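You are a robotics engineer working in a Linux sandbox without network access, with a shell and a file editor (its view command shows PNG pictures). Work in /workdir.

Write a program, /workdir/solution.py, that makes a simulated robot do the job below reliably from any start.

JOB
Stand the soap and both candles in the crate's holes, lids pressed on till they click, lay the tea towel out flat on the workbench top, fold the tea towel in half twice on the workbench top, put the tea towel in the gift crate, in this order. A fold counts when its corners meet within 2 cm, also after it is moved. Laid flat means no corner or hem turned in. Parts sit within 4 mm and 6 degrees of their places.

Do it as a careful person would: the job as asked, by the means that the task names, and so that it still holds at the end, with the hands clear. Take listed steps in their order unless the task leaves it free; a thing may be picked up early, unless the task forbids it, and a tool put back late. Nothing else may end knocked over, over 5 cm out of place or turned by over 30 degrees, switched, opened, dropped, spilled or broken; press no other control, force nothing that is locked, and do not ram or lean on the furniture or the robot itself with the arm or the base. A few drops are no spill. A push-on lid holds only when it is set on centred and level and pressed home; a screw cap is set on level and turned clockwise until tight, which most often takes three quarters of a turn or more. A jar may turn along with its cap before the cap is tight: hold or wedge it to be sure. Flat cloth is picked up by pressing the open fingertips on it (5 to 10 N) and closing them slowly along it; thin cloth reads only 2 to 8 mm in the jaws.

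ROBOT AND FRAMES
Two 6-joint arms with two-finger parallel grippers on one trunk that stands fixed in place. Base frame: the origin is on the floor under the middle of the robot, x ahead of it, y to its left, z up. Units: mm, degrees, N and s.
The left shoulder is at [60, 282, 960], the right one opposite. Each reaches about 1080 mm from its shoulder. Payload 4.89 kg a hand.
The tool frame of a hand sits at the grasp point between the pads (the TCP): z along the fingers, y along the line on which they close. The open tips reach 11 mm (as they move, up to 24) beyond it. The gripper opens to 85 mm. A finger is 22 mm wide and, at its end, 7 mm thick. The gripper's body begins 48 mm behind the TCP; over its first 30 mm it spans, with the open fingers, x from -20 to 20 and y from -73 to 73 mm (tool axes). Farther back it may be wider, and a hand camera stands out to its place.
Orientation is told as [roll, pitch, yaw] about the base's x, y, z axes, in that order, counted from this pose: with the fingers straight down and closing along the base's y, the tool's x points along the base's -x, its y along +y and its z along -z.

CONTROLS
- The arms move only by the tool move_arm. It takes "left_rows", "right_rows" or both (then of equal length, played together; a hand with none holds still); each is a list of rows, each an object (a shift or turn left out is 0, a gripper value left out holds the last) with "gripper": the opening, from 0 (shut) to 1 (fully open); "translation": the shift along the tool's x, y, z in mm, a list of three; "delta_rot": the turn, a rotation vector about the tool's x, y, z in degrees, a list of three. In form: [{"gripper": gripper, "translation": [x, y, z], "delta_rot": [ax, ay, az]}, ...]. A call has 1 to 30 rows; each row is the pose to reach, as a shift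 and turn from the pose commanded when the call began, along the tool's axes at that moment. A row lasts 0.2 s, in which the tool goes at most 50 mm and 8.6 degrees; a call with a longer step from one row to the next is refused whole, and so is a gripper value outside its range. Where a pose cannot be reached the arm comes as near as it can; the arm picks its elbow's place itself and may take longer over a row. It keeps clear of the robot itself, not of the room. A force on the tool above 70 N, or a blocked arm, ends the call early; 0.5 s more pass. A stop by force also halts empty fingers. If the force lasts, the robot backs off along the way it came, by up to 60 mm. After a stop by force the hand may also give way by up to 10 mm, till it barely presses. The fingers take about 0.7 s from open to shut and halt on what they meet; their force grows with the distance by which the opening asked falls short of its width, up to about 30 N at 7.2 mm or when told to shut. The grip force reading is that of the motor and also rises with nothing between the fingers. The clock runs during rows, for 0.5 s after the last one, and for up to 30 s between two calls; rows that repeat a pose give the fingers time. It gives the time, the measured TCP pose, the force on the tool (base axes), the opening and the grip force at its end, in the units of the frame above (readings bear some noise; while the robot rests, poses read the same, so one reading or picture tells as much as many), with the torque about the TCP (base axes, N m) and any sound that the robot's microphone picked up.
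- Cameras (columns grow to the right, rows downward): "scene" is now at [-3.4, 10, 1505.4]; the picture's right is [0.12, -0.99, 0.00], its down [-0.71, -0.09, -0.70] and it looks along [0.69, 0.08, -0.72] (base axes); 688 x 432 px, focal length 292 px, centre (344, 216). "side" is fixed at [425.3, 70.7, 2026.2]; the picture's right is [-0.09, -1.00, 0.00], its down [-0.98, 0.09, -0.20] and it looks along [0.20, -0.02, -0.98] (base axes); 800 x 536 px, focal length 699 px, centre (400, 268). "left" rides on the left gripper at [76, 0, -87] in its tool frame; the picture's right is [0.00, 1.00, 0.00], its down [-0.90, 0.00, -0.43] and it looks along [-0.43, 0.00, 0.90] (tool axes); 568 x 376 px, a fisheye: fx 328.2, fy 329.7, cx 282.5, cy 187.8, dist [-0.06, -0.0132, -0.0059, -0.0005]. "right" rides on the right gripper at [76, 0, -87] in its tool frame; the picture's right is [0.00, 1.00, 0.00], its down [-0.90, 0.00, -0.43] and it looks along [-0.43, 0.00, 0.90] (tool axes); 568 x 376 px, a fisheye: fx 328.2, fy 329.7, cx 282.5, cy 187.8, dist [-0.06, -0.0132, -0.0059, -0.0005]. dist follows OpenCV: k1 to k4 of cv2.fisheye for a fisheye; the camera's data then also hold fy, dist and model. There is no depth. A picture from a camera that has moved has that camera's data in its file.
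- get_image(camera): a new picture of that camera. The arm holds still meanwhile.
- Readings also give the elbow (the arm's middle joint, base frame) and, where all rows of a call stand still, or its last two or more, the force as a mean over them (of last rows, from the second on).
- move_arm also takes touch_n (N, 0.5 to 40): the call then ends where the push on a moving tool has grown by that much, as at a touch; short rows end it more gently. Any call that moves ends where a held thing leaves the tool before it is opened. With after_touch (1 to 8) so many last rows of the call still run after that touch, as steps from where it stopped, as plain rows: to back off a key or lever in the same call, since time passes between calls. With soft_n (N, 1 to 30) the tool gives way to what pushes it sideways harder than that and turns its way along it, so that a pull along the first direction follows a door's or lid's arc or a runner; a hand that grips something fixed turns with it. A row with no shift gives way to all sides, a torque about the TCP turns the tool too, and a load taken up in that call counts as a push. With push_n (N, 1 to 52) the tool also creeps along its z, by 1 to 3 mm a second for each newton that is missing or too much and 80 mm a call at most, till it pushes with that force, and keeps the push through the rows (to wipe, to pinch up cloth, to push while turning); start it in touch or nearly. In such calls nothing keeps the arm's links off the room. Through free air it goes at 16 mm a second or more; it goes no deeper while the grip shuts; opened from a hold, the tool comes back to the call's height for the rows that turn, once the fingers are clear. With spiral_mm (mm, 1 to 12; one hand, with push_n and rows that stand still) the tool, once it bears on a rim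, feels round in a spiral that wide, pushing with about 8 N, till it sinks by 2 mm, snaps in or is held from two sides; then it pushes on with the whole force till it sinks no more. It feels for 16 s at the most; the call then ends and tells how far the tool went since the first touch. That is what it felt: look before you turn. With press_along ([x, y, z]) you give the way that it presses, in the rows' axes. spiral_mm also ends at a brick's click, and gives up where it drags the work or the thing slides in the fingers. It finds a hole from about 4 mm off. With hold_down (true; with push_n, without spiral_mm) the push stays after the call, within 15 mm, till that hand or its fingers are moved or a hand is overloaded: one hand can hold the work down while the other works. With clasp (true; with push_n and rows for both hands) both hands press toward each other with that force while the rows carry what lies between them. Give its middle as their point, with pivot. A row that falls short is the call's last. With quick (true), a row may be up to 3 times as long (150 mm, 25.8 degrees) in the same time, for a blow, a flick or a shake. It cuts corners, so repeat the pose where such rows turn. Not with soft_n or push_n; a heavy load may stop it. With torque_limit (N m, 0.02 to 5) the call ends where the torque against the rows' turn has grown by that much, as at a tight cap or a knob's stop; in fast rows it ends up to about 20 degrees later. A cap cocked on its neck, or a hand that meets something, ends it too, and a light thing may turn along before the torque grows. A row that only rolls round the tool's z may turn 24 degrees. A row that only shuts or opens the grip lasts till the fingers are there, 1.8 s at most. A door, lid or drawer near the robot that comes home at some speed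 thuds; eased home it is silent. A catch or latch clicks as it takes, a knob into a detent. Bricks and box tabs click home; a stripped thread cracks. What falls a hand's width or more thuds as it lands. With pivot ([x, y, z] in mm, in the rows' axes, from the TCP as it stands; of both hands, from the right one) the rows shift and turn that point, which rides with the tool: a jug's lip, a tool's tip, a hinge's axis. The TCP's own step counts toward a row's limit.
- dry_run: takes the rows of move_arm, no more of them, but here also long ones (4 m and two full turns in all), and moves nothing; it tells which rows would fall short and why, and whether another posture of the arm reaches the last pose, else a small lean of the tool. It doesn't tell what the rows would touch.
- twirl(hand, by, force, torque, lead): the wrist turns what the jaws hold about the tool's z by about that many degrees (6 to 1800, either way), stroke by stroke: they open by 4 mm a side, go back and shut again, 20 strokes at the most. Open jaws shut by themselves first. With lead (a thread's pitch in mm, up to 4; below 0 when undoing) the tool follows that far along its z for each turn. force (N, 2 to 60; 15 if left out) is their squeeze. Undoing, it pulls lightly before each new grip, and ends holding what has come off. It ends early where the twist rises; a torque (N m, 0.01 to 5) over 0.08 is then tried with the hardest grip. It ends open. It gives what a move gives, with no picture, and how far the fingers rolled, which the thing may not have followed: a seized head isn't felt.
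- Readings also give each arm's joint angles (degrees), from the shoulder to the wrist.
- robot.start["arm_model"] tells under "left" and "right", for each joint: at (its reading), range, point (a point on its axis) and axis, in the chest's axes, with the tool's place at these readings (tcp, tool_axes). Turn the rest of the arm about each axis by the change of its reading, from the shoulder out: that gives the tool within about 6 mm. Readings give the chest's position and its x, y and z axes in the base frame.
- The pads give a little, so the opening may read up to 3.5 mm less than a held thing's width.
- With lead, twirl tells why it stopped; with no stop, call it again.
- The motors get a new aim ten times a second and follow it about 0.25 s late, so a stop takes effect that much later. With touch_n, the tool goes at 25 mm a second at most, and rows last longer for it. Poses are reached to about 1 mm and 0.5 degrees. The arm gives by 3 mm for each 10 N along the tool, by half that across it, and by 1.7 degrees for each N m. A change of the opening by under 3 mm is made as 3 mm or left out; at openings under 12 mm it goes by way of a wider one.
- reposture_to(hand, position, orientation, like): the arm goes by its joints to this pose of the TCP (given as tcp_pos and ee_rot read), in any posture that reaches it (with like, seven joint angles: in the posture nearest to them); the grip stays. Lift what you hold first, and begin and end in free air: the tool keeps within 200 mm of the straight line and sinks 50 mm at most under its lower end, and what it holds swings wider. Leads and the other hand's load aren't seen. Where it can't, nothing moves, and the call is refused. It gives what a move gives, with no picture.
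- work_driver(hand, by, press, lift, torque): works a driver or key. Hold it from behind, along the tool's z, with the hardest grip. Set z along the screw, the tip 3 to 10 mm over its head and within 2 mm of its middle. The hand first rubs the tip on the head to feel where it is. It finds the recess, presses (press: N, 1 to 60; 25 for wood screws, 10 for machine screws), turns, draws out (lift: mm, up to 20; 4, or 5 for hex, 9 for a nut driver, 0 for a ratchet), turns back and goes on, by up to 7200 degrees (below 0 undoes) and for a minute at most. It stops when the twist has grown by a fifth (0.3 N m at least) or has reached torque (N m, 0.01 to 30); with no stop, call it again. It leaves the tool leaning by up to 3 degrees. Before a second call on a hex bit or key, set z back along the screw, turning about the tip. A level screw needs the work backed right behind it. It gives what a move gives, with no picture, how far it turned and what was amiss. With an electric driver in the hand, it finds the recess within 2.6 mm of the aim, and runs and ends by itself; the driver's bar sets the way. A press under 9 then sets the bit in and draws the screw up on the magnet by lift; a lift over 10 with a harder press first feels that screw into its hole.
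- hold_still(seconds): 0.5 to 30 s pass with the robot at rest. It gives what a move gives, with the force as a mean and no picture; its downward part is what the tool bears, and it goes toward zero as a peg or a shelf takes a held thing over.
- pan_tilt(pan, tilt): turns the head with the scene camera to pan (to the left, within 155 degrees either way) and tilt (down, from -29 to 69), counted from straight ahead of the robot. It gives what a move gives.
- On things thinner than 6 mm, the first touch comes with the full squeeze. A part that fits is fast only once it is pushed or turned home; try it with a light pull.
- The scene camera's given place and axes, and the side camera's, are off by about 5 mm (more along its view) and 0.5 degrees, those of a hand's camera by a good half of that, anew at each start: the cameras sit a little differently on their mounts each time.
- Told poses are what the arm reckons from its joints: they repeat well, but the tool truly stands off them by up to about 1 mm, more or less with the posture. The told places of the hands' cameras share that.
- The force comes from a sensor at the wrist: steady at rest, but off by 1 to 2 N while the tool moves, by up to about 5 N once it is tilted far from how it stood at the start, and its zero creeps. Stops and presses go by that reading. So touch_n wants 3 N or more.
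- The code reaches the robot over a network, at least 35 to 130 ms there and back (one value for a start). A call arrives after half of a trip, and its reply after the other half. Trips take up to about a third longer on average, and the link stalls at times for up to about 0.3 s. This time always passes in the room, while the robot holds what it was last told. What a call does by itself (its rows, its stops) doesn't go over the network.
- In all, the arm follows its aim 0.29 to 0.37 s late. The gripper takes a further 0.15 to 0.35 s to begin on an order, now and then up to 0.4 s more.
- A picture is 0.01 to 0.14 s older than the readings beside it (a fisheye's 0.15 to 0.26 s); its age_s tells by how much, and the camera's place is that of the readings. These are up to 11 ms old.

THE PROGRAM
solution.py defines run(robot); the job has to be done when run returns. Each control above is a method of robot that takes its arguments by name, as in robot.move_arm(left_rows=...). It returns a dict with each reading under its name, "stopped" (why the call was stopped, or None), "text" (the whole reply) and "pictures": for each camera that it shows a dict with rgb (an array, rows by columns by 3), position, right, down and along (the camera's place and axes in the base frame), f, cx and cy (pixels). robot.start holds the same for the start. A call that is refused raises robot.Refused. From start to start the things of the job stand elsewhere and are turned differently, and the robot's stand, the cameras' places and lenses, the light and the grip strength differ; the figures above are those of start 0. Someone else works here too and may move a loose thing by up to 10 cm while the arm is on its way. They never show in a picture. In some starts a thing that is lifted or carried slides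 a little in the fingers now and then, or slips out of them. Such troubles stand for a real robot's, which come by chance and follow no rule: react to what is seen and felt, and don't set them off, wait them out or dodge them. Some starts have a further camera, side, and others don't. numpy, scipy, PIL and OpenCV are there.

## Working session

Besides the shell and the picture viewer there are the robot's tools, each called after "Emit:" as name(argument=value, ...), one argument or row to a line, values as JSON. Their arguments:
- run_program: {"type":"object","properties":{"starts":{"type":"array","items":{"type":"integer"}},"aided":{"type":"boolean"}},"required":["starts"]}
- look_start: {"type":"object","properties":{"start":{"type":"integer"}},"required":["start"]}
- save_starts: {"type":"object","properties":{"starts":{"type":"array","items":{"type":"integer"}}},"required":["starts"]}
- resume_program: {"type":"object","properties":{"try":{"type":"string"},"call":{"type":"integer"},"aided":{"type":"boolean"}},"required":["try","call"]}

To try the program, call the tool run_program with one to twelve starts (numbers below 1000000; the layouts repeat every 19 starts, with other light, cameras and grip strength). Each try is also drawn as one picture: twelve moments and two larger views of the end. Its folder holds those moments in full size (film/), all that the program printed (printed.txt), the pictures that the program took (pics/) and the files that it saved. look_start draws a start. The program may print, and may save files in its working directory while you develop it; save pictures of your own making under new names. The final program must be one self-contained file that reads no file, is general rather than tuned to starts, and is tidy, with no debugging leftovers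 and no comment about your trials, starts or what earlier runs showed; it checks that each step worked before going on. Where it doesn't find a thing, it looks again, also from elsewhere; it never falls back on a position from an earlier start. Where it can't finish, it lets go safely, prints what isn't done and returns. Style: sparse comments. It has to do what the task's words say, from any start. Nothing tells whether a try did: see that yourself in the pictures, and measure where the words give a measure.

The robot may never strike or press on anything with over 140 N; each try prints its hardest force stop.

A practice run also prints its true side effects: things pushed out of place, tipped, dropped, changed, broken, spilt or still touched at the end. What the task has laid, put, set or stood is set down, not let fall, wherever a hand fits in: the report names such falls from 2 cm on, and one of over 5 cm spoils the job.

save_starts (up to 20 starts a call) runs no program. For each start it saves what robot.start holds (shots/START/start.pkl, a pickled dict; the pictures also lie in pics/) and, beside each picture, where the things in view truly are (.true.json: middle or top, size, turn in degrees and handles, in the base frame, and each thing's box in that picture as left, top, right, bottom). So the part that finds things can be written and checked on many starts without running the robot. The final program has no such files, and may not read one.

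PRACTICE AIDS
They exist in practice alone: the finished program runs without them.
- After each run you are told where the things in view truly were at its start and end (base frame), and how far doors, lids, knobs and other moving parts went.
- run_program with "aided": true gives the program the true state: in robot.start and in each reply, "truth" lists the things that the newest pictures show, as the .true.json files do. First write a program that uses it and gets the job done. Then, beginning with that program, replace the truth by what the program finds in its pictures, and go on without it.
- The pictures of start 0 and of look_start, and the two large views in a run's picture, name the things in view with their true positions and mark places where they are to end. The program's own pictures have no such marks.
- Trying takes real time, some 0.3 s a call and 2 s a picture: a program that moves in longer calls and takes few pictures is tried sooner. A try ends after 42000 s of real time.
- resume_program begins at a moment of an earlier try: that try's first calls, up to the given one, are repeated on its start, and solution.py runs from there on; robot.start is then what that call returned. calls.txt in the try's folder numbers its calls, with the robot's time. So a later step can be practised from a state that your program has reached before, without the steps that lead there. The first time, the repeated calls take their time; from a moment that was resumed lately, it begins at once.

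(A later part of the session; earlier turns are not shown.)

```bash
cd /workdir && cat src/e_parts.py
```

```text
# ---------------------------------------------------------------- the soap, the candles and their lids

def finger_spheres(p, r, gap):
    return np.array([[*(p + r @ [x, side * (gap / 2 + radius), tip_reach(gap) - back]), radius]
                     for side in (-1, 1) for x in (-7, 0, 7) for back, radius in ((4, 4), (14, 6), (30, 9))])


class Grasp:
    """A way to hold a part, from where it stands to its seat."""

    def __init__(self, part, start, end, width):
        self.start, self.end, self.width = start, end, width
        self.inset = 5.0 if part.kind == "lid" else 9.0
        self.opening = min(FULL_GAP, width + 20)

    def pose(self, xy, top, r):
        return at(xy, top - self.inset) - (tip_reach(self.width) - self.inset) * r[:, 2], r


class Packer:
    """Finds the crate, and stands the parts in it."""

    HAND = "left"

    def __init__(self, arms):
        self.arms = arms
        self.crate, self.parts, self.turning_spot = None, [], None
        self.filled = {"soap": [False], "candle": [False, False], "lid": [False, False]}
        self.clicked = [False, False]

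    def park(self, hand):
        bench = self.arms.bench
        y = min(bench.right + 900, 600) if hand == "left" else min(bench.right + 190, -260)
        self.arms.travel({hand: ([bench.front - 70, y, bench.top + 320], tool())})

    def find_room(self):
        arms = self.arms
        for pan, tilt in ((None, None), (8, 48), (-10, 55), (25, 55), (8, 38)):
            if pan is not None:
                arms.call("pan_tilt", pan=pan, tilt=tilt)
            shot = arms.shot("scene")
            arms.bench = find_bench(shot)
            self.crate = arms.bench and find_crate(shot, arms.bench)
            if self.crate:
                break
        else:
            raise Trouble("the workbench and the crate were not found")
        self.calibrate()
        bench = arms.bench
        for ahead, aside in ((90, 130), (60, 190), (130, 100)):
            shot = arms.look("right", [bench.front + ahead, bench.right + aside, bench.top], 330)
            exact = shot and find_bench(shot, bench)
            if exact:
                arms.bench = exact
                break
        self.turning_spot = np.array([bench.front + 180, self.crate.xy[1]])
        self.park("right")

    def calibrate(self):
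        arms = self.arms
        for turn in (0, 25, -25):
            self.park("left")
            shots = [arms.look("right", at(self.crate.xy, Crate.INSERT), 340, 60 + turn / 2)]
            self.park("right")
            for yaw in (-100, 100, 0):
                shots.append(arms.look("left", at(self.crate.xy, Crate.INSERT), 320, yaw + turn, 15))
            shots = [shot for shot in shots if shot]
            self.crate = find_crate(shots[-1], arms.bench) or self.crate
            found = calibrate(shots, self.crate)
            if found:
                arms.mounts, self.crate = found
                return
        raise Trouble("the cameras could not be made to agree on the crate")

    def see_crate(self, shot):
        crate = copy.copy(self.crate)
        if crate.snap(shot) < 150:
            crate = find_crate(shot, self.arms.bench, self.crate.yaw + np.arange(-60, 61, 2))
            if crate is None or crate.snap(shot) < 110:
                return False
        self.crate = crate
        return True

    def seated(self, kind, k):
        """The part as it stands in its place."""
        seat = self.crate.slot() if kind == "soap" else self.crate.holes()[k]
        return Part(kind, seat.xy, seat.yaw, Part.SEATS[kind])

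    def packed(self):
        return [self.seated(kind, k) for kind, seats in self.filled.items() for k, full in enumerate(seats) if full]

    def check_seats(self, shot):
        """Notes which seats are filled; gives those that the picture tells of."""
        told = set()
        for kind, k in (("soap", 0), ("lid", 0), ("lid", 1), ("candle", 0), ("candle", 1)):
            share = 1.0 if kind == "candle" and self.filled["lid"][k] else self.seated(kind, k).showing(shot)
            if share is not None:
                self.filled[kind][k] = share > (0.4 if self.filled[kind][k] else 0.93)
                told.add((kind, k))
        self.clicked = [clicked and on for clicked, on in zip(self.clicked, self.filled["lid"])]
        return told

    def survey(self):
        """Looks at the crate, from several sides if need be, till every part is accounted for."""
        arms, self.parts, told = self.arms, [], set()
        for yaw, away in ((0, 320), (-80, 330), (80, 330), (0, 420), (-130, 400), (130, 400)):
            shot = arms.look(self.HAND, at(self.crate.xy, Crate.INSERT), away, yaw)
            if shot is None or not self.see_crate(shot):
                continue
            told |= self.check_seats(shot)
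            for part in self.packed():
                shot.hide(part.hull(Crate.INSERT))
            self.parts += [new for new in find_parts(shot, arms.bench, self.crate)
                           if all(old.kind != new.kind or dist(old.xy, new.xy) > 15 for old in self.parts)]
            arms.bench.loose = self.crate.walls() + self.packed() + self.parts
            missing = [seats.count(False) - sum(part.kind == kind for part in self.parts)
                       for kind, seats in self.filled.items()]
            LOG("survey", missing, len(told))
            if not any(missing) and (self.parts or len(told) == 5):
                return
            if min(missing) < 0:
                self.parts = []

    def next_move(self):
        for kind, seats in self.filled.items():
            moves = [(part, k) for part in self.parts if part.kind == kind for k, full in enumerate(seats)
                     if not full and (kind != "lid" or self.filled["candle"][k])]
            if moves:
                return min(moves, key=lambda move: dist(move[0].xy, self.seated(kind, move[1]).xy))
        return None

    def undone(self):
        return ([f"a {kind} is not in its place" for kind, seats in self.filled.items() if not all(seats)]
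                or ["a lid has not clicked"] * (not all(self.clicked)))

    def pack(self):
        pressed = [0, 0]
        for _ in range(22):
            self.survey()
            move = self.next_move()
            slack = [k for k in (0, 1) if self.filled["lid"][k] and not self.clicked[k] and pressed[k] < 3]
            if move is None and not slack:
                break
            try:
                if move:
                    self.transfer(*move)
                    continue
                k = slack[0]
                pressed[k] += 1
                if pressed[k] > 1:
                    self.transfer(self.seated("lid", k), k)
                else:
                    self.press_lid(k)
            except Trouble:
                self.let_go()

    def let_go(self):
        arms, hand = self.arms, self.HAND
        if 15 < arms.gap(hand) < 75 and arms.state[hand + "_grip_force"] > 12:
            arms.lower(hand, arms.pos(hand)[2] - BENCH_TOP - 24, 5)
            arms.fingers({hand: [arms.gap(hand) + 14] * 2})
        arms.rise(hand, max(10.0, BENCH_TOP + 125 - arms.pos(hand)[2]))

    def room_for(self, p, r, gap, without):
        """Clearance of the arm, and of the fingers, with the hand low over the crate."""
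        arm = min(self.arms.clearance({self.HAND: (p + lift * UP, r)}) for lift in (0, 25, 55))
        balls = finger_spheres(p, r, gap)
        return arm, min((solid.gap(balls[:, :3]) - balls[:, 3]).min()
                        for solid in self.arms.bench.loose if solid not in without)

    def choose_grasp(self, part, seat):
        if part.kind == "soap":
            turns = [wrap(seat.yaw - part.yaw, 180) + half for half in (0, 180)]
            options = [(part.yaw + quarter, turn, 70.0 if quarter % 180 else 25.0)
                       for quarter in (0, 90, 180, 270) for turn in turns]
        else:
            options = [(yaw, turn, 2 * part.radius) for yaw in range(-165, 181, 15)
                       for turn in (0, -30, 30, -60, 60, -90, 90)]
        without = [solid for solid in self.arms.bench.loose if min(dist(solid.xy, p.xy) for p in (part, seat)) < 5
                   and isinstance(solid, Part)]
        best = (np.inf, None)
        for pitch in (0, 10, 20, 30):
            for yaw, turn, width in options:
                cost = pitch + 0.05 * abs(wrap(yaw)) + 0.1 * abs(turn) + 12 * (width == 70)
                if cost >= best[0]:
                    continue
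                grasp = Grasp(part, tool(yaw, pitch), tool(yaw + turn, pitch), width)
                arm, fingers = np.min([
                    self.room_for(*grasp.pose(part.xy, part.top, grasp.start), grasp.opening, without),
                    self.room_for(*grasp.pose(seat.xy, seat.top, grasp.end), width + 12, without)], axis=0)
                cost += 3 * max(0, 12 - arm) + 4 * max(0, 6 - fingers)
                if arm > 3 and fingers > 1.5 and cost < best[0]:
                    best = (cost, grasp)
        if best[1] is None:
            raise Trouble(f"there is no room to take the {part.kind}")
        return best[1]

    def pick(self, part, grasp):
        arms, hand = self.arms, self.HAND
        p, r = grasp.pose(part.xy, part.top, grasp.start)
        arms.travel({hand: (p + 55 * UP, r, grasp.opening)}, settle=3)
        seen = copy.copy(part)
        if seen.snap(arms.shot(hand), (5, 3, 2)) < 0.3 or dist(seen.xy, part.xy) > 5:
            raise Trouble(f"the {part.kind} is not where it was")
        part.xy = (part.xy + seen.xy) / 2
        p, r = grasp.pose(part.xy, part.top, grasp.start)
        if arms.move({hand: (p + 30 * UP, r)}, {hand: (p, r)}, step=5, touch_n=6):
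            raise Trouble(f"something is in the way of the {part.kind}")
        arms.fingers({hand: [max(0.0, grasp.width - 12)] * 3})
        if abs(arms.gap(hand) - grasp.width) > 4:
            arms.fingers({hand: [grasp.opening] * 2})
            raise Trouble(f"the {part.kind} was missed")

    def carry(self, part, grasp, goal, r, stop):
        """Takes the held part low over everything on its way, to stop that far above where it is to stand."""
        arms, hand = self.arms, self.HAND
        p0, r0 = arms.pose(hand)
        p1 = grasp.pose(goal.xy, goal.top, r)[0]
        way = np.linspace(p0[:2], p1[:2], 30)
        reach = part.radius + np.linalg.norm(part.half) + 12
        clear = max([Crate.INSERT] + [solid.top for solid in arms.bench.loose if solid is not part
                                      and solid.beside(way).min() < reach]) + 12
        z = max(p1[2] + max(stop, clear - (goal.top - goal.height)), p0[2])
        arms.move({hand: (at(p0, z), r0)}, {hand: (at(p1, z), r)}, {hand: (p1 + stop * UP, r)},
                  step=18, swing=6, settle=3)
        if abs(arms.gap(hand) - grasp.width) > 4:
            raise Trouble(f"the {part.kind} slipped out")

    def transfer(self, part, k):
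        arms, hand, lid = self.arms, self.HAND, part.kind == "lid"
        depth = 7.0 if lid else Crate.INSERT - Crate.FLOOR
        grasp = self.choose_grasp(part, self.seated(part.kind, k))
        self.pick(part, grasp)
        home, yaw, clicks = self.crate.local(part.xy), self.crate.yaw, arms.clicks
        for _ in range(2):
            r = turned(UP, self.crate.yaw - yaw) @ grasp.end
            self.carry(part, grasp, self.seated(part.kind, k), r, depth + 10)
            aim = self.aim(part, grasp, k, depth + 10)
            if aim is not None:
                break
            arms.rise(hand, 90)
            arms.call("hold_still", seconds=0.5)
            self.see_crate(arms.shot(hand))
        if aim is None or not self.insert(*grasp.pose(aim, self.seated(part.kind, k).top, r), depth):
            back = copy.copy(part)
            back.xy = self.crate.place(home) if self.crate.beside(self.crate.place(home)) < 0 else part.xy
            self.carry(part, grasp, back, turned(UP, self.crate.yaw - yaw) @ grasp.start, 16)
            raise Trouble(f"the {part.kind} did not go in")
        arms.fingers({hand: [grasp.width + 12] * 2})
        arms.rise(hand, 40)
        self.filled[part.kind][k] = True
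        arms.bench.loose = self.crate.walls() + self.packed() + [p for p in self.parts if p is not part]
        if lid:
            self.clicked[k] = arms.clicks > clicks
            self.press_lid(k)

    def aim(self, part, grasp, k, above):
        """The seat's middle after a look from right above it, or None if the crate is not where it was."""
        shot, seat = self.arms.shot(self.HAND), self.seated(part.kind, k)
        held = Part(part.kind, seat.xy, seat.yaw, Part.SEATS[part.kind] + above)
        for solid in (held, *self.packed(), *[p for p in self.parts if p is not part]):
            shot.hide(solid.hull())
        crate = copy.copy(self.crate)
        agreeing = crate.snap(shot, (3, 2))
        seen = crate.place(self.crate.local(seat.xy))
        LOG("aim", part.kind, agreeing, seen - seat.xy, crate.yaw - self.crate.yaw)
        if agreeing < 22:
            return None
        return (seat.xy + seen) / 2 if agreeing > 45 else seat.xy

    def insert(self, p, r, depth):
        arms, hand = self.arms, self.HAND

        def short():
            return arms.pos(hand)[2] - p[2]

        arms.move({hand: (p + (depth + 5) * UP, r)}, {hand: (p - 4 * UP, r)}, step=2.5, touch_n=5)
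        LOG("touch", short())
        if short() > 1.5:
            arms.press(hand, 9)
            LOG("press", short())
        if 3 < short() < depth - 6:
            arms.press(hand, 14, 8, soft_n=3)
            LOG("soft", short())
        if 3 < short() < depth + 5:
            arms.press(hand, 11, 3, spiral_mm=3.5)
            LOG("spiral", short())
        return short() <= 3

    def press_lid(self, k):
        arms, hand = self.arms, self.HAND
        now = bearing(arms.rot(hand)[:2, 1]) - 90
        for pitch, yaw in ((pitch, yaw) for pitch in (0, 10, 20, 30) for yaw in (now, 0, -30, 30, -60, 60)):
            r = tool(yaw, pitch)
            p = tips_on(at(self.crate.holes()[k].xy, self.seated("lid", k).top), r, 0.0)
            if min(arms.clearance({hand: (p + lift * UP, r)}) for lift in (-3, 25)) > 6:
                break
        else:
            raise Trouble("there is no room to press a lid")
        arms.travel({hand: (p + 22 * UP, r, 0.0)}, settle=3)
        clicks = arms.clicks
        if not arms.lower(hand, 27, 5):
            raise Trouble("no lid was felt on the candle")
        for force in (26, 40, 52):
            arms.press(hand, force, 9)
            LOG("lid", force, arms.pos(hand)[2] - p[2], arms.state.get("heard"))
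            if self.clicked[k] or arms.clicks > clicks:
                self.clicked[k] = True
                break
        arms.rise(hand, 40)

    def look_at_crate(self):
        for yaw, away in ((0, 330), (-60, 400), (60, 400)):
            shot = self.arms.look(self.HAND, at(self.crate.xy, Crate.INSERT), away, yaw)
            if shot is not None and self.see_crate(shot):
                self.arms.bench.loose = self.crate.walls() + self.packed()
                return shot
        raise Trouble("the crate was not seen")

    def left_limit(self):
        """How far to the left of the crate the bench is bare."""
        bench, start = self.arms.bench, self.crate.rim()[0][:, 1].max() + 10
        shot = self.arms.look(self.HAND, [bench.front + 180, min(start + 60, bench.left - 230), bench.top], 360, 0, gap=0)
        if shot is None or start > bench.left - 60:
            return start
        view = TopView(shot, (bench.front + 15, start), (bench.front + 350, bench.left - 20), bench.top + 10, 2.0)
        r, g, b = np.moveaxis(view.logs(3.0), -1, 0)
        red, yellow = (v - np.median(v[:, :15][view.seen[:, :15]]) for v in (r - g, g - b))
        taken = opened(view.seen & (abs(red - 0.75 * yellow) > 0.13), 3)
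        return view.y[taken].min() if taken.any() else bench.left - 60

    def make_room(self, width):
        """Slides the crate aside till that much of the bench is free to the right of it, and sets it square."""
        bench, crate = self.arms.bench, self.crate
        yaw = -90.0 if abs(wrap(crate.yaw + 90)) < 105 else 90.0
        if abs(wrap(crate.yaw - yaw)) < 10 and crate.rim()[0][:, 1].min() > bench.right + width - 15:
            return
        limit = self.left_limit() - 18
        y = min(limit - 153, max(crate.xy[1], bench.right + width + 153))
        self.turning_spot = np.array([bench.front + 180, min(y, limit - 218)])
        LOG("room", limit - bench.right, y - crate.xy[1], wrap(yaw - crate.yaw))
        self.slide_crate(Crate((min(crate.xy[0], bench.front + 200), y), yaw), 14)

    def slide_crate(self, goal, within):
        arms, hand = self.arms, self.HAND
        for _ in range(4):
            self.look_at_crate()
            crate, turn = self.crate, wrap(goal.yaw - self.crate.yaw)
            LOG("slide", goal.xy - crate.xy, turn)
            if dist(crate.xy, goal.xy) + 2.5 * abs(turn) < within:
                return
            pivot = self.turning_spot if abs(turn) > 20 else min(crate.xy, goal.xy, key=lambda xy: xy[1])
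            turns = np.linspace(0, turn, 2 + int(abs(turn) / 12))
            stages = [crate, *(Crate(pivot, crate.yaw + by) for by in turns), Crate(goal.xy, crate.yaw + turn)]
            arms.bench.loose = []
            holds = []
            for spot, along in (((150, -20), 90), ((-150, -20), 90), ((0, -149), 0), ((90, -149), 0), ((-90, -149), 0),
                                ((150, -100), 90), ((-150, -100), 90)):
                for flip in (0, 180):
                    path = [{hand: (at(c.place(spot), BENCH_TOP + 38), tool(c.yaw + along + flip))} for c in stages]
                    room = min(map(arms.clearance, path[:1] + arms.plan(path[1:], start=path[0])))
                    lever = abs(normal(unit(goal.xy - crate.xy)) @ (crate.place(spot) - crate.xy))
                    if room > 10 and abs(arms.swing_and_spin(hand, *path[0][hand], *path[-1][hand])[1]) < 130:
                        holds.append((lever + 0.2 * abs(wrap(crate.yaw + along + flip)), len(holds), path))
            if not holds:
                raise Trouble("the crate cannot be taken hold of")
            path = min(holds)[2]
            p, r = path[0][hand]
            arms.travel({hand: (p + 60 * UP, r, 30.0)})
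            if not arms.move({hand: (p + 24 * UP, r)}, path[0], step=5, touch_n=6):
                arms.fingers({hand: [0.0] * 3})
                if 2.5 < arms.gap(hand) < 10:
                    arms.move(*path[1:], step=8, swing=2.5, settle=2)
                    LOG("slid", arms.force(hand), arms.gap(hand))
                arms.fingers({hand: [26.0] * 2})
            arms.rise(hand, 70)
        self.look_at_crate()
```

```bash
cd /workdir && cat src/f_cloth.py src/z_main.py
```

```text
# ---------------------------------------------------------------- seeing the towel

TOWEL_LONG, TOWEL_SHORT = 478.0, 326.0
STRIPES = (17.5, 31.5)


class Corner:
    """A point of the outline; at a true corner, hem and edge lead along the short and the long side."""

    def __init__(self, tip, inward, hem=None, edge=None, runs=(0.0, 0.0)):
        self.tip, self.inward, self.hem, self.edge = tip, inward, hem, edge
        self.hem_run, self.edge_run = runs
        self.true = hem is not None

    def pinches(self):
        """The ways to pinch it, the better one first: the spot, where the cloth leads from it, and the opening."""
        across = [(self.tip + 38 * self.inward, self.inward, 55.0)]
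        return [(self.tip + 18 * self.edge + 31 * self.hem, self.edge, 42.0)] + across if self.true else across


class Cloth:
    """The towel as one picture shows it on the bench."""

    def __init__(self, shot, bench, z=None, in_crate=False):
        z = bench.top + 1 if z is None else z
        view = self.view = TopView(shot, (bench.front - 30, bench.right - 20), (bench.back, bench.left - 180), z)
        o = shot.origin
        past_ledge = view.x + np.minimum(o[0] - view.x, 0) * 85 / (o[2] - z)
        past_ledge = np.maximum(past_ledge, view.x + (o[0] - view.x) * 115 / (o[2] - z))
        self.seen = (view.seen & (view.x > bench.front + 5) & (view.y > bench.right + 4)
                     & (past_ledge < bench.ledge - 3) & (view.x < bench.back - 35))
        logs = view.logs(0.9)
        r, g, b = np.moveaxis(logs, -1, 0)
        self.light = logs.mean(2)
        self.mask = self.segment(g - b, r - g)
        self.found = self.mask is not None
        self.outline, self.corners = np.zeros((0, 2)), []
        if not self.found:
            return
        self.red = (r - g) - np.median((r - g)[self.mask])
        self.area = float((self.mask & self.seen).sum())
        self.points = view.place(np.argwhere(self.mask)[::7])
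        self.middle = self.points.mean(0)
        contour = max(cv2.findContours(self.mask.astype(np.uint8), cv2.RETR_EXTERNAL, cv2.CHAIN_APPROX_NONE)[0],
                      key=len)[:, 0, ::-1]
        self.trace(view.place(contour))
        self.corners = self.find_corners()

    def segment(self, yellow, red):
        """The towel, print and all, is less yellow than the wood."""
        if self.seen.sum() < 3000:
            return None
        lit = self.seen & (self.light > np.median(self.light[self.seen]) - 0.75)
        tinted = (red < np.percentile(red[lit], 2) - 0.06) | (yellow < -0.14)
        lit &= ~tinted
        smooth = cv2.medianBlur(yellow, 5)
        for dimmest in (0.15, 0.35, 0.75):
            bright = lit & (self.light > np.median(self.light[lit]) - dimmest)
            wood = np.percentile(smooth[bright], 90)
            pale = opened(bright & (smooth < wood - 0.17), 3)
            if pale.sum() > 500:
                break
        else:
            return None
        white = np.percentile(smooth[pale], 8)
        if wood - white < 0.22:
            return None
        sure_wood = lit & ~grown(smooth < white + 0.33 * (wood - white), 5)
        mask = smooth < white + 0.25 * (wood - white)
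        for _ in range(2):
            core = opened(mask & lit, 3)
            if not core.any():
                return None
            level = 0.5 * (local_mean(yellow, core, 20) + local_mean(yellow, sure_wood, 14))
            mask = lit & (yellow < level)
            sure_wood = lit & ~grown(opened(mask, 2), 4)
        printed = self.seen & (red > np.median(red[core]) + 0.3) & (yellow < level)
        mask = opened(closed(mask | printed, 2), 1)
        labels, count = ndimage.label(mask | closed(opened(mask, 3), 24) & ~self.seen)
        if not count:
            return None
        index = np.arange(1, count + 1)
        worth = ndimage.sum(core, labels, index) + 20 * ndimage.sum(printed, labels, index)
        mask = ndimage.binary_fill_holes(labels == index[np.argmax(worth)])
        return mask if mask.sum() > 1500 else None

    def trace(self, contour):
        """Keeps the outline with a point every millimetre, and which of it is really seen."""
        smooth = ndimage.gaussian_filter1d(contour, 1.0, axis=0, mode="wrap")
        loop = np.vstack([smooth, smooth[:1]])
        run = np.concatenate([[0], np.cumsum(np.linalg.norm(np.diff(loop, axis=0), axis=1))])
        self.outline = np.column_stack([np.interp(np.arange(0, run[-1], 1.0), run, loop[:, k]) for k in (0, 1)])
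        self.real = self.view.sample(grown(~self.seen, 2), self.outline) < 0.5

    def covers(self, xy):
        return self.view.sample(self.mask, xy) > 0.5

    def along(self, i, first, last):
        return (i + np.arange(first, last, 1 if last > first else -1)) % len(self.outline)

    def straight_run(self, i, way):
        """How far the outline goes on from its point i without a kink or bend."""
        path = self.outline[self.along(i, way * 6, way * min(640, len(self.outline) // 2))]
        if len(path) < 40:
            return 0.0
        steps = path[24:] - path[:-24]
        course = np.unwrap(np.arctan2(steps[:, 1], steps[:, 0]))
        kink = np.concatenate([np.zeros(min(16, len(course))), abs(course[16:] - course[:-16])])
        bad = (abs(course - np.median(course[:40])) > 0.5) | (kink > 0.33)
        return dist(self.outline[i], path[(np.argmax(bad) if bad.any() else len(course) - 1) + 16])

    def stripe_score(self, tip, hem, edge):
        across = normal(hem) * np.sign(normal(hem) @ edge)
        offsets = np.arange(0, 46.0)
        skew = edge / max(edge @ across, 0.5)
        grid = tip + offsets[:, None, None] * skew + np.arange(5, 26.0, 2)[None, :, None] * hem
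        profile = self.view.sample(np.where(self.mask, self.red, 0), grid).mean(1)
        best = 0.0
        for shift in np.arange(-4, 4.1, 1.0):
            for scale in (0.85, 1.0, 1.12):
                first, second, between, rim = np.interp(
                    shift + scale * np.array([*STRIPES, np.mean(STRIPES), 8.0]), offsets, profile)
                best = max(best, min(first, second) - max(between, rim))
        return best

    def find_corners(self):
        p = self.outline
        if len(p) < 150:
            return []
        a, b = np.roll(p, 20, 0) - p, np.roll(p, -20, 0) - p
        angle = np.degrees(abs(np.arctan2(a[:, 0] * b[:, 1] - a[:, 1] * b[:, 0], (a * b).sum(1))))
        angle[~self.covers(p + 0.3 * (a + b))] = 180
        corners = []
        for i in np.flatnonzero((angle < 125) & (angle == ndimage.minimum_filter1d(angle, 41, mode="wrap"))):
            if not self.real[self.along(i, -26, 26)].all():
                continue
            sides = []
            for way in (1, -1):
                run = self.straight_run(i, way)
                middle, d = fit_line(p[self.along(i, way * 6, way * int(np.clip(run - 15, 28, 60)))])
                sides.append((middle, d * np.sign(d @ (middle - p[i])), run))
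            (m1, d1, run1), (m2, d2, run2) = sides
            corner = Corner(p[i], unit(d1 + d2))
            if abs(d1 @ d2) < 0.45 and dist(crossing(m1, d1, m2, d2), p[i]) < 8:
                tip = crossing(m1, d1, m2, d2)
                one, two = self.stripe_score(tip, d1, d2), self.stripe_score(tip, d2, d1)
                if max(one, two) > 0.08:
                    corner = (Corner(tip, unit(d1 + d2), d1, d2, (run1, run2)) if one > two
                              else Corner(tip, unit(d1 + d2), d2, d1, (run2, run1)))
            corners.append(corner)
        return corners

    def end_toward(self, way):
        """The corner, or else the point of the outline, that lies farthest in a direction."""
        tip = self.outline[np.argmax(np.where(self.real, self.outline @ way, -1e9))]
        return next((c for c in self.corners if c.true and dist(c.tip, tip) < 15), self.rim_at(tip))

    def rim_at(self, tip):
        return Corner(tip, unit(self.points[np.linalg.norm(self.points - tip, axis=1) < 55].mean(0) - tip))

    def matches(self, earlier):
        """Whether what is seen of the outline lies where it lay in an earlier picture."""
        seen = self.outline[self.real][::5]
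        off = np.linalg.norm(seen[:, None] - earlier.outline[::2], axis=2).min(1)
        return len(seen) > 10 and np.median(off) < 6


class Frame:
    """The four straight sides that fit a cloth's outline; corners run front right, back right, back left, front left."""

    def __init__(self, cloth):
        self.cloth = cloth
        seen = cloth.outline[cloth.real if cloth.real.sum() > 100 else slice(None)]
        corners = cv2.boxPoints(cv2.minAreaRect(cloth.outline.astype(np.float32))).astype(float)
        corners = np.array(sorted(corners, key=lambda c: bearing(c - corners.mean(0))))
        for reach in (22, 9, 4):
            lines = []
            for a, b in zip(corners, np.roll(corners, -1, 0)):
                way = unit(b - a)
                near = seen[(abs((seen - a) @ normal(way)) < reach) & (abs((seen - (a + b) / 2) @ way) < dist(a, b) / 2 - 12)]
                lines.append(fit_line(near) if len(near) > 0.3 * dist(a, b) + 2 else (a, way))
            corners = np.array([crossing(*lines[k - 1], *lines[k]) for k in range(4)])
        self.corners = corners
        self.sides = np.linalg.norm(np.roll(corners, -1, 0) - corners, axis=1)
        self.skew = abs(dist(corners[0], corners[2]) - dist(corners[1], corners[3]))
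        polygon = corners.astype(np.float32)
        self.stray = max(abs(cv2.pointPolygonTest(polygon, (float(x), float(y)), True)) for x, y in seen[::2])
        self.blunt = max(np.linalg.norm(seen - corner, axis=1).min() for corner in corners)

    def middle(self, side):
        """The middle of the right, back, left or front side."""
        return (self.corners[side] + self.corners[(side + 1) % 4]) / 2

    def measures(self, deep, wide, under, over):
        error = self.sides - [deep, wide, deep, wide]
        LOG("frame", self.corners[0] - [self.cloth.view.low[0] + 30, self.cloth.view.low[1] + 20], self.sides, "skew", self.skew, "stray", self.stray, "blunt", self.blunt)
        return -under < error.min() and error.max() < over


def hanging_end(shot, bench, grip):
    """The lowest point of the towel that hangs from a grip, seen against the wardrobe and the bench."""
    x, z = np.meshgrid(grip[0] + np.arange(-140, 140, 2.0), np.arange(bench.top + 6, grip[2] - 150, 2.0))
    points = np.dstack([x, np.full_like(x, grip[1]), z])
    uv = shot.pixels(points).astype(np.float32)
    ray = points - shot.origin
    reach = np.minimum((bench.right - 25 - grip[1]) / ray[..., 1], (bench.top - z) / np.minimum(ray[..., 2], -1e-6))
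    behind = x + reach * ray[..., 0]
    seen = ((cv2.remap(shot.clear().astype(np.uint8), uv, None, cv2.INTER_NEAREST) > 0)
            & (behind > bench.front) & (behind < bench.ledge))
    _, g, b = np.moveaxis(np.log(cv2.blur(cv2.remap(shot.rgb, uv, None, cv2.INTER_LINEAR), (3, 3)) + 6.0), -1, 0)
    if seen.sum() < 3000:
        return None
    white, wood = np.percentile((g - b)[seen], [1.5, 70])
    labels, count = ndimage.label(opened(seen & (g - b < white + 0.45 * (wood - white)), 1))
    if not count or wood - white < 0.12:
        return None
    towel = points[labels == 1 + np.argmax(np.bincount(labels.ravel())[1:])]
    return towel[np.argmin(towel[:, 2])]


# ---------------------------------------------------------------- the job

class Job:
    def __init__(self, arms):
        self.arms, self.packer = arms, Packer(arms)
        self.hands, self.home = None, None
        self.left_to_do = ["lay the towel out flat", "fold the towel twice", "put the towel in the crate"]

    def fold_towel(self):
        spreader, folder = Spreader(self.arms, self.packer), Folder(self.arms, self.packer)
        for _ in range(3):
            self.hands = spreader
            frame = spreader.spread()
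            self.left_to_do[:-2] = []
            self.hands = folder
            try:
                frame = folder.fold_again(folder.fold_once(frame))
            except Trouble:
                folder.put_down(*folder.held)
                continue
            self.left_to_do[:-1] = []
            folder.put_in_crate(frame)
            self.left_to_do = []
            return

    def do(self):
        packer = self.packer
        packer.find_room()
        packer.pack()
        packer.look_at_crate()
        self.home = packer.crate
        packer.make_room(640)
        LOG("STATE", keep(self.arms, packer, home=[*self.home.xy.round(1).tolist(), round(float(self.home.yaw), 1)]))
        self.fold_towel()

    def tidy_up(self):
        if self.hands:
            self.hands.put_down(*self.hands.held)
        if self.home:
            self.packer.park("right")
            self.packer.slide_crate(self.home, 10)
        if self.arms.bench:
            self.packer.park("left")


def run(robot):
    job = Job(Arms(robot))
    for step in (job.do, job.tidy_up):
        try:
            step()
        except Trouble as trouble:
            print("Stopped:", trouble)
    for item in job.packer.undone() + job.left_to_do:
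        print("Not done:", item)
```

```bash
cd /workdir && cat src/g_towel.py
```

```text
# ---------------------------------------------------------------- handling the towel

class ClothHands:
    """Pinches up the towel, carries it and sets it down."""

    def __init__(self, arms, packer):
        self.arms, self.packer, self.bench = arms, packer, arms.bench
        self.held = {}

    def left_end(self):
        return min(self.packer.crate.rim()[0][:, 1].min(), self.bench.right + 700)

    def cloth_in(self, shot):
        if shot is None:
            return None
        rim = self.packer.crate.box((0, 0), (160, 160), 0).rim(40)[0]
        shot.hide([at(xy, z) for xy in rim for z in (BENCH_TOP, Crate.RIM + 5)])
        for part in self.packer.packed():
            shot.hide(part.hull())
        cloth = Cloth(shot, self.bench)
        return cloth if cloth.found else None

    def see(self, hand, xy, away, yaw=0.0, spread=45):
        return self.cloth_in(self.arms.look(hand, at(xy, self.bench.top), away, yaw, spread, gap=0.0))

    def survey(self, away=520):
        """Looks over the free part of the bench, and from other places if the towel is not seen."""
        front, right = self.bench.front, self.bench.right
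        for hand, xy, far in (("right", (front + 190, self.left_end() - 290), away), ("right", (front + 190, right + 220), 400),
                              ("left", (front + 190, right + 480), 450)):
            self.packer.park(OTHER[hand])
            cloth = self.see(hand, xy, far, spread=15)
            if cloth:
                TW(self.arms, "survey", hand)
                return cloth
        raise Trouble("the towel was not found")

    def check_holds(self):
        if any(self.arms.gap(hand) < 1.0 for hand in self.held):
            raise Trouble("the towel slipped out")

    def pinch_pose(self, hand, corner, widest):
        """The most upright pose that pinches a corner with both fingertips on the bench, its opening and its turn."""
        options, pinches = [], corner.pinches()
        for k, (xy, way, width) in enumerate(pinches):
            askew = range(-widest, widest + 1, 15) if k == len(pinches) - 1 else (0,)
            for turn, flip, pitch in itertools.product(askew, (0, 180), (0, 10, -10, 20, -20, 30, -30, 40, -40)):
                r = tool(bearing(way) + turn + flip, pitch)
                options.append((50 * k + abs(turn) + 0.2 * flip + 0.7 * abs(pitch),
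                                tips_on(at(xy, self.bench.top + 3), r, width), r, width, turn + flip))
        costs, p, r, widths, turns = map(np.array, zip(*sorted(options, key=lambda option: option[0])))
        room = np.minimum(*(self.arms.room(hand, p + lift * UP, r, self.arms.pose(OTHER[hand])) for lift in (-6, 60)))
        for k in np.flatnonzero(room > 12)[:6]:
            if self.arms.route({hand: (p[k] + 60 * UP, r[k])}) is not None:
                return p[k], r[k], widths[k], turns[k]
        return None

    def take(self, hand, corner, widest=45):
        """Pinches up a corner, after a closer look at it; tells whether there is room for that."""
        arms = self.arms
        for _ in range(3):
            pose = self.pinch_pose(hand, corner, widest)
            if pose is None:
                LOG("no pose", corner.tip - [self.bench.front, self.bench.right], corner.inward)
                return False
            p, r, width, turn = pose
            arms.travel({hand: (p + 60 * UP, r, width)}, settle=3)
            cloth = self.cloth_in(arms.shot(hand))
            if cloth is None:
                raise Trouble("the towel is not where it was")
            near = [c for c in cloth.corners if c.true and dist(c.tip, corner.tip) < 25 and c.inward @ corner.inward > 0.5]
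            LOG("take", hand, corner.tip - [self.bench.front, self.bench.right], corner.true, width, turn, [(c.tip - corner.tip).round().tolist() for c in near])
            if not near:
                if np.linalg.norm(cloth.outline - corner.tip, axis=1).min() > 30:
                    raise Trouble("the towel is not where it was")
                break
            if corner.true and dist(near[0].tip, corner.tip) < 3 and near[0].edge @ corner.edge > 0.98:
                break
            corner = near[0]
        arms.move({hand: (p + 6 * UP, r)}, step=15)
        arms.fingers({hand: [width] * 4 + list(np.linspace(width, 0, 9)[1:])}, push_n=7)
        LOG("pinched", hand, arms.gap(hand))
        self.held[hand] = turn
        self.check_holds()
        return True

    def touch_poses(self, strokes):
        """For each hand the most upright turn in which its shut fingers can wipe from one point to another."""
        options = sorted((abs(pitch) + abs(roll) + 0.05 * abs(yaw), yaw, pitch, roll) for yaw in range(-90, 91, 30)
                         for pitch in (0, 10, 20, 30) for roll in (0, -15, 15, -30, 30))
        r = np.array([tool(0, pitch, roll) @ turned(UP, -yaw) for _, yaw, pitch, roll in options])
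        paths = {hand: np.array([[tips_on(at(xy, self.bench.top + z), each, 0.0) for each in r]
                                 for xy, z in ((start, 50), (start, 0), (end, 0), (end, 50))])
                 for hand, (start, end) in strokes.items()}
        fitting = {hand: np.flatnonzero(np.min([self.arms.room(hand, p, r) for p in path], axis=0) > 10)[:25]
                   for hand, path in paths.items()}
        for picks in sorted(itertools.product(*fitting.values()), key=sum):
            steps = [{hand: (paths[hand][i, k], r[k], 0.0) for hand, k in zip(strokes, picks)} for i in range(4)]
            if min(map(self.arms.clearance, steps)) > 10:
                return steps
        raise Trouble("there is no room to smooth the towel")

    def wipe(self, strokes, force=5.0):
        """Sets the fingertips on the cloth and draws it along."""
        arms = self.arms
        above, start, end, _ = self.touch_poses(strokes)
        arms.travel(above, settle=2)
        arms.move({hand: (p + 5 * UP, r) for hand, (p, r, _) in start.items()}, step=15)
        arms.fingers({hand: [0.0] * 5 for hand in strokes}, push_n=force)
        rows = arms.plan([{hand: (arms.pos(hand) + end[hand][0] - start[hand][0], arms.rot(hand)) for hand in strokes}], 6)
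        arms.play(rows + rows[-1:] * 2, push_n=force)
        LOG("wiped", [(arms.pos(h) - end[h][0]).round(1).tolist() for h in strokes], [arms.force(h).round().tolist() for h in strokes])
        arms.move({hand: (arms.pos(hand) + 45 * UP, arms.rot(hand)) for hand in strokes}, step=15)

    def grip(self, hand):
        return self.arms.pos(hand) + GRIP * self.arms.rot(hand)[:, 2]

    def holding(self, hand, point, inward, dip):
        """The pose that has the pinch at a point, with the held corner's cloth leading inward and dipping."""
        r = turned(at(normal(heading(inward)), 0), dip) @ tool(inward + self.held[hand])
        return np.asarray(point, float) - GRIP * r[:, 2], r

    def carry(self, waypoints, step=25.0, free_end=True, settle=0):
        arms = self.arms
        rows = arms.bend(arms.plan(waypoints, step, 7.0), free_end)
        if rows is None:
            raise Trouble("there is no room to carry the towel")
        rows = arms.plan(rows, 1.5 * step, 8.0)
        stopped = arms.play(rows + rows[-1:] * settle)
        if stopped:
            raise Trouble(stopped)
        self.check_holds()

    def both(self, x, y, height, span):
        """Both pinches in a line, with its middle at y."""
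        return {hand: self.holding(hand, [x, y + SIDE[hand] * span / 2, self.bench.top + height], -SIDE[hand] * 90, 10)
                for hand in HANDS}

    def shake(self, times):
        poses = {hand: self.arms.pose(hand) for hand in self.held}
        rows = [{hand: (p + lift * UP, r) for hand, (p, r) in poses.items()} for lift in [40, -40] * times + [0] * 5]
        if self.arms.is_clear(rows, 8.0):
            self.arms.play(rows, quick=True)
        self.check_holds()

    def put_down(self, *hands):
        """Lowers what the hands hold onto the bench, well away from its front edge, and lets go."""
        arms, bench = self.arms, self.bench
        for hand in hands:
            if arms.gap(hand) < 1.0 and hand in self.held:
                self.let_go(hand)
        hands = [hand for hand in hands if hand in self.held]
        if not hands:
            return
        grips = {hand: self.grip(hand) for hand in hands}
        if max(grip[2] for grip in grips.values()) > bench.top + 30:
            spots = {hand: [np.clip(grip[0], bench.front + 220, bench.front + 300),
                            np.clip(grip[1], bench.right + 100, self.left_end() - 50)] for hand, grip in grips.items()}
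            self.carry([{hand: (at(spots[hand], z) - GRIP * r[:, 2], r) for hand in hands
                         for z, r in [(grips[hand][2], arms.rot(hand)) if high else
                                      (bench.top + 20, stood_up(arms.rot(hand)))]} for high in (True, False)])
        self.let_go(*hands)

    def let_go(self, *hands):
        self.arms.fingers({hand: [15.0, 30.0, 45.0, 45.0] for hand in hands})
        for hand in hands:
            self.held.pop(hand, None)
            self.arms.rise(hand, 80, 20)


class Spreader(ClothHands):
    """Lays the towel out flat, to the right of the crate."""

    def take_any(self, cloth, attempt):
        """Gets the right hand on a true corner, or else on some end; draws the heap out if it lies too near the side."""
        corners = sorted((c for c in cloth.corners if c.true), key=lambda c: c.tip[0])
        if attempt % 3 < 2 and corners and self.take("right", corners[attempt % 3 % len(corners)], 90):
            return True
        rim = cloth.outline[cloth.real][::30]
        spots = [cloth.rim_at(tip) for tip in rim[np.argsort(-rim @ heading(90 + 25 * (attempt % 3)))][:8]]
        if cloth.middle[1] > self.bench.right + 200:
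            return any(self.take("right", spot, 90) for spot in spots)
        for hand, spot in ((hand, spot) for hand in ("right", "left") for spot in spots):
            self.packer.park(OTHER[hand])
            if self.take(hand, spot, 90):
                r = self.arms.rot(hand)
                self.carry([{hand: (at(xy, self.bench.top + z) - GRIP * r[:, 2], r)} for xy, z in (
                    (self.grip(hand), 25), ([self.bench.front + 220, self.bench.right + 430], 25))], 20)
                self.let_go(hand)
                break
        return False

    def hang(self):
        """Hangs the towel from the right hand; gives how far it hangs down."""
        arms, bench = self.arms, self.bench
        arms.rise("right", 50, 20)
        top = np.array([bench.front + 175, bench.right + 330, bench.top + 570])
        half = at((self.grip("right") + top) / 2, bench.top + 240)
        self.carry([{"right": self.holding("right", point, 90, 40)} for point in (half, top)], 30)
        self.shake(3)
        for yaw, pitch in ((-88, 52), (-80, 52), (-88, 40), (-75, 40)):
            r = tool(yaw, pitch)
            p = at(top[:2] - 370 * heading(yaw), bench.top + 270) - r @ CAMERA_AT
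            if arms.clearance({"left": (p, r)}) > 15 and arms.route({"left": (p, r)}) is not None:
                arms.travel({"left": (p, r, FULL_GAP)}, settle=4)
                end = hanging_end(arms.shot("left"), bench, top)
                TW(arms, "hang")
                LOG("end", None if end is None else end - [bench.front, bench.right, bench.top])
                self.packer.park("left")
                self.check_holds()
                if end is not None:
                    return top[2] - end[2]
        raise Trouble("the hanging towel was not seen")

    def trail(self, length):
        """Drags the hanging towel's lowest corner over the bench, so that it comes to lie open."""
        bench = self.bench
        x, y = bench.front + 175, self.left_end() - 80
        self.carry([{"right": self.holding("right", [x, y, bench.top + length + 40], 90, 40)}], 20, settle=5)
        self.carry([{"right": self.holding("right", [x, to, bench.top + length - down], 90, 40)}
                    for to, down in ((y - 60, 20), (y - 150, 80), (y - 260, 110), (bench.right + 140, 115))], 22)
        TW(self.arms, "trail")
        return np.array([x, bench.right + 330])

    def take_diagonal(self):
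        """From any hold of the right hand to a hand on each of two opposite corners."""
        for _ in range(3):
            length = self.hang()
            end = self.trail(length)
            hand = "left" if length > 455 else "right"
            if hand == "right":
                self.put_down("right")
            cloth = self.see(hand, end, 360)
            if cloth is None or not self.take(hand, cloth.end_toward(heading(90)), 60):
                raise Trouble("the towel's end was not found")
            if hand == "left":
                return
        raise Trouble("no corner of the towel was caught")

    def stretch(self):
        """Lifts both held corners and draws them apart till the cloth stays taut; gives the span."""
        arms, bench = self.arms, self.bench
        span = np.clip(dist(*map(self.grip, HANDS)), 370, 410) - 20
        for hand in HANDS:
            if arms.pos(hand)[2] < bench.top + 60:
                arms.rise(hand, 40, 20)
        self.carry([self.both(bench.front + 170, bench.right + 200 + span / 2, 350, span)], settle=2)
        way, last = unit(self.grip("left") - self.grip("right")), 0.0
        for _ in range(4):
            p, r = arms.pose("left")
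            taut = arms.move({"left": (p + (585 - dist(*map(self.grip, HANDS))) * way, r)}, step=4, touch_n=5)
            span = dist(*map(self.grip, HANDS))
            LOG("span", span, bool(taut), [arms.force(hand).round().tolist() for hand in HANDS], [arms.gap(h) for h in HANDS])
            if not taut:
                raise Trouble("the towel slipped out")
            arms.move({"left": (arms.pos("left") - 16 * way, r)})
            self.shake(2)
            if span < last + 8 or span > 520:
                break
            last = span
        return span

    def upper_half(self, y):
        """The side of the half that lies on top: it reaches farther to the front, and shows more of its print."""
        cloth = self.cloth_in(self.arms.shot("scene"))
        if cloth is None:
            return "right"
        fronts, inks = [], []
        for hand in HANDS:
            aside = SIDE[hand] * (cloth.view.y - y)
            half = cloth.mask & cloth.seen & (aside > 0) & (aside < 200)
            fronts.append(cloth.view.x[half & (aside > 50)].min(initial=self.bench.back))
            inks.append(np.clip(cloth.red[half] - 0.05, 0, 0.3).sum() + 1)
        LOG("halves", np.array(fronts) - self.bench.front, np.array(inks))
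        return "left" if fronts[1] - fronts[0] + 150 * (inks[0] - inks[1]) / sum(inks) > 12 else "right"

    def change_corner(self, span):
        """Lays the doubled towel down, and moves one hand on to the corner of its upper half."""
        front, y = self.bench.front, self.left_end() - 29 - span / 2
        self.carry([self.both(front + x, y + aside, height, span - 18)
                    for x, aside, height in ((50, 60, 320), (60, 40, 240), (160, 0, 150), (300, 0, 60))], 22, settle=2)
        hand = self.upper_half(y)
        TW(self.arms, "laid")
        self.put_down(hand)
        apex = np.array([front + 110, y + SIDE[hand] * 105])
        cloth = self.see(hand, apex + [20, 0], 330)
        corners = [c for c in (cloth.corners if cloth else []) if dist(c.tip, apex) < 100 and c.inward[0] > 0.3]
        LOG("apex", hand, [((c.tip - apex).round().tolist(), c.true) for c in corners])
        if not corners or not self.take(hand, min(corners, key=lambda c: dist(c.tip, apex) - 60 * c.true)):
            raise Trouble("the towel's corner was not found")

    def take_long_edge(self, cloth, nearest):
        """Takes both ends of a long edge that lies open across the bench; tells whether there is one."""
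        true = sorted((c for c in cloth.corners if c.true), key=lambda c: c.tip[1])
        pairs = [(a, b) for a, b in itertools.combinations(true, 2) if 370 < dist(a.tip, b.tip) < TOWEL_LONG + 12
                 and min(a.edge @ unit(b.tip - a.tip), b.edge @ unit(a.tip - b.tip), a.hem @ b.hem, unit(b.tip - a.tip)[1]) > 0.7]
        for right, left in sorted(pairs, key=lambda pair: pair[0].tip[0], reverse=not nearest):
            if self.pinch_pose("right", right, 15) and self.take("right", right, 15):
                if not self.take("left", left, 15):
                    raise Trouble("there is no room to take the towel")
                return True
        return False

    def lay(self, span):
        """Draws the hanging towel toward the robot and down, till its held edge hangs over the bench's front."""
        arms, front, y = self.arms, self.bench.front, self.left_end() - 300
        self.carry([self.both(front + 335, y, 320, span - 10)], 15, settle=5)
        TW(arms, "before")
        self.carry([self.both(front + x, y, height, span - 8)
                    for x, height in ((325, 275), (200, 165), (80, 50), (20, 22), (-14, 8))], 18, settle=2)
        arms.fingers({hand: [15.0, 30.0, 45.0, 45.0, 45.0] for hand in HANDS})
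        self.held.clear()
        self.carry([{hand: (arms.pos(hand) + [-20, 0, 70], arms.rot(hand)) for hand in HANDS}], 20)

    def draw_back(self, cloth):
        """Draws the open towel by its back corners till all of it lies on the bench."""
        strokes = {}
        for hand in HANDS:
            end = cloth.end_toward(heading(45 * SIDE[hand]))
            half = cloth.outline[SIDE[hand] * (cloth.outline[:, 1] - cloth.middle[1]) > 100]
            start = end.tip + 32 * end.inward
            strokes[hand] = start, start + [self.bench.front + 342 - half[:, 0].max(initial=end.tip[0]), 4 * SIDE[hand]]
        LOG("draw back", *[np.array(s) - [self.bench.front, self.bench.right] for s in strokes.values()])
        self.wipe(strokes)

    def overhangs(self, cloth):
        """Whether the towel lies open with its front edge over that of the bench."""
        at_front = cloth.outline[cloth.outline[:, 0] < self.bench.front + 9]
        return len(at_front) > 30 and np.ptp(cloth.outline[:, 1]) > 340 and cloth.outline[:, 0].max() < self.bench.front + 350

    def spread(self):
        """Works on the towel till it is seen to lie flat; gives its frame."""
        afresh = again = 0
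        for _ in range(14):
            try:
                cloth = self.survey()
                for _ in range(2):
                    if self.overhangs(cloth):
                        self.draw_back(cloth)
                        cloth = self.survey()
                frame = Frame(cloth)
                if frame.measures(TOWEL_SHORT, TOWEL_LONG, 11, 13) and max(frame.stray + 3, frame.blunt, frame.skew / 2) < 10:
                    return frame
                again += 1
                if again > 3 or not self.take_long_edge(cloth, again < 3):
                    afresh, again = afresh + 1, 0
                    if not self.take_any(cloth, afresh - 1):
                        continue
                    self.take_diagonal()
                span = self.stretch()
                if span > 490:
                    self.change_corner(span)
                    span = self.stretch()
                if not 340 < span < 490:
                    raise Trouble("the hands are not on a long edge")
                self.lay(span)
            except Trouble:
                TW(self.arms, "trouble")
                self.put_down(*self.held)
        raise Trouble("the towel could not be laid flat")
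```

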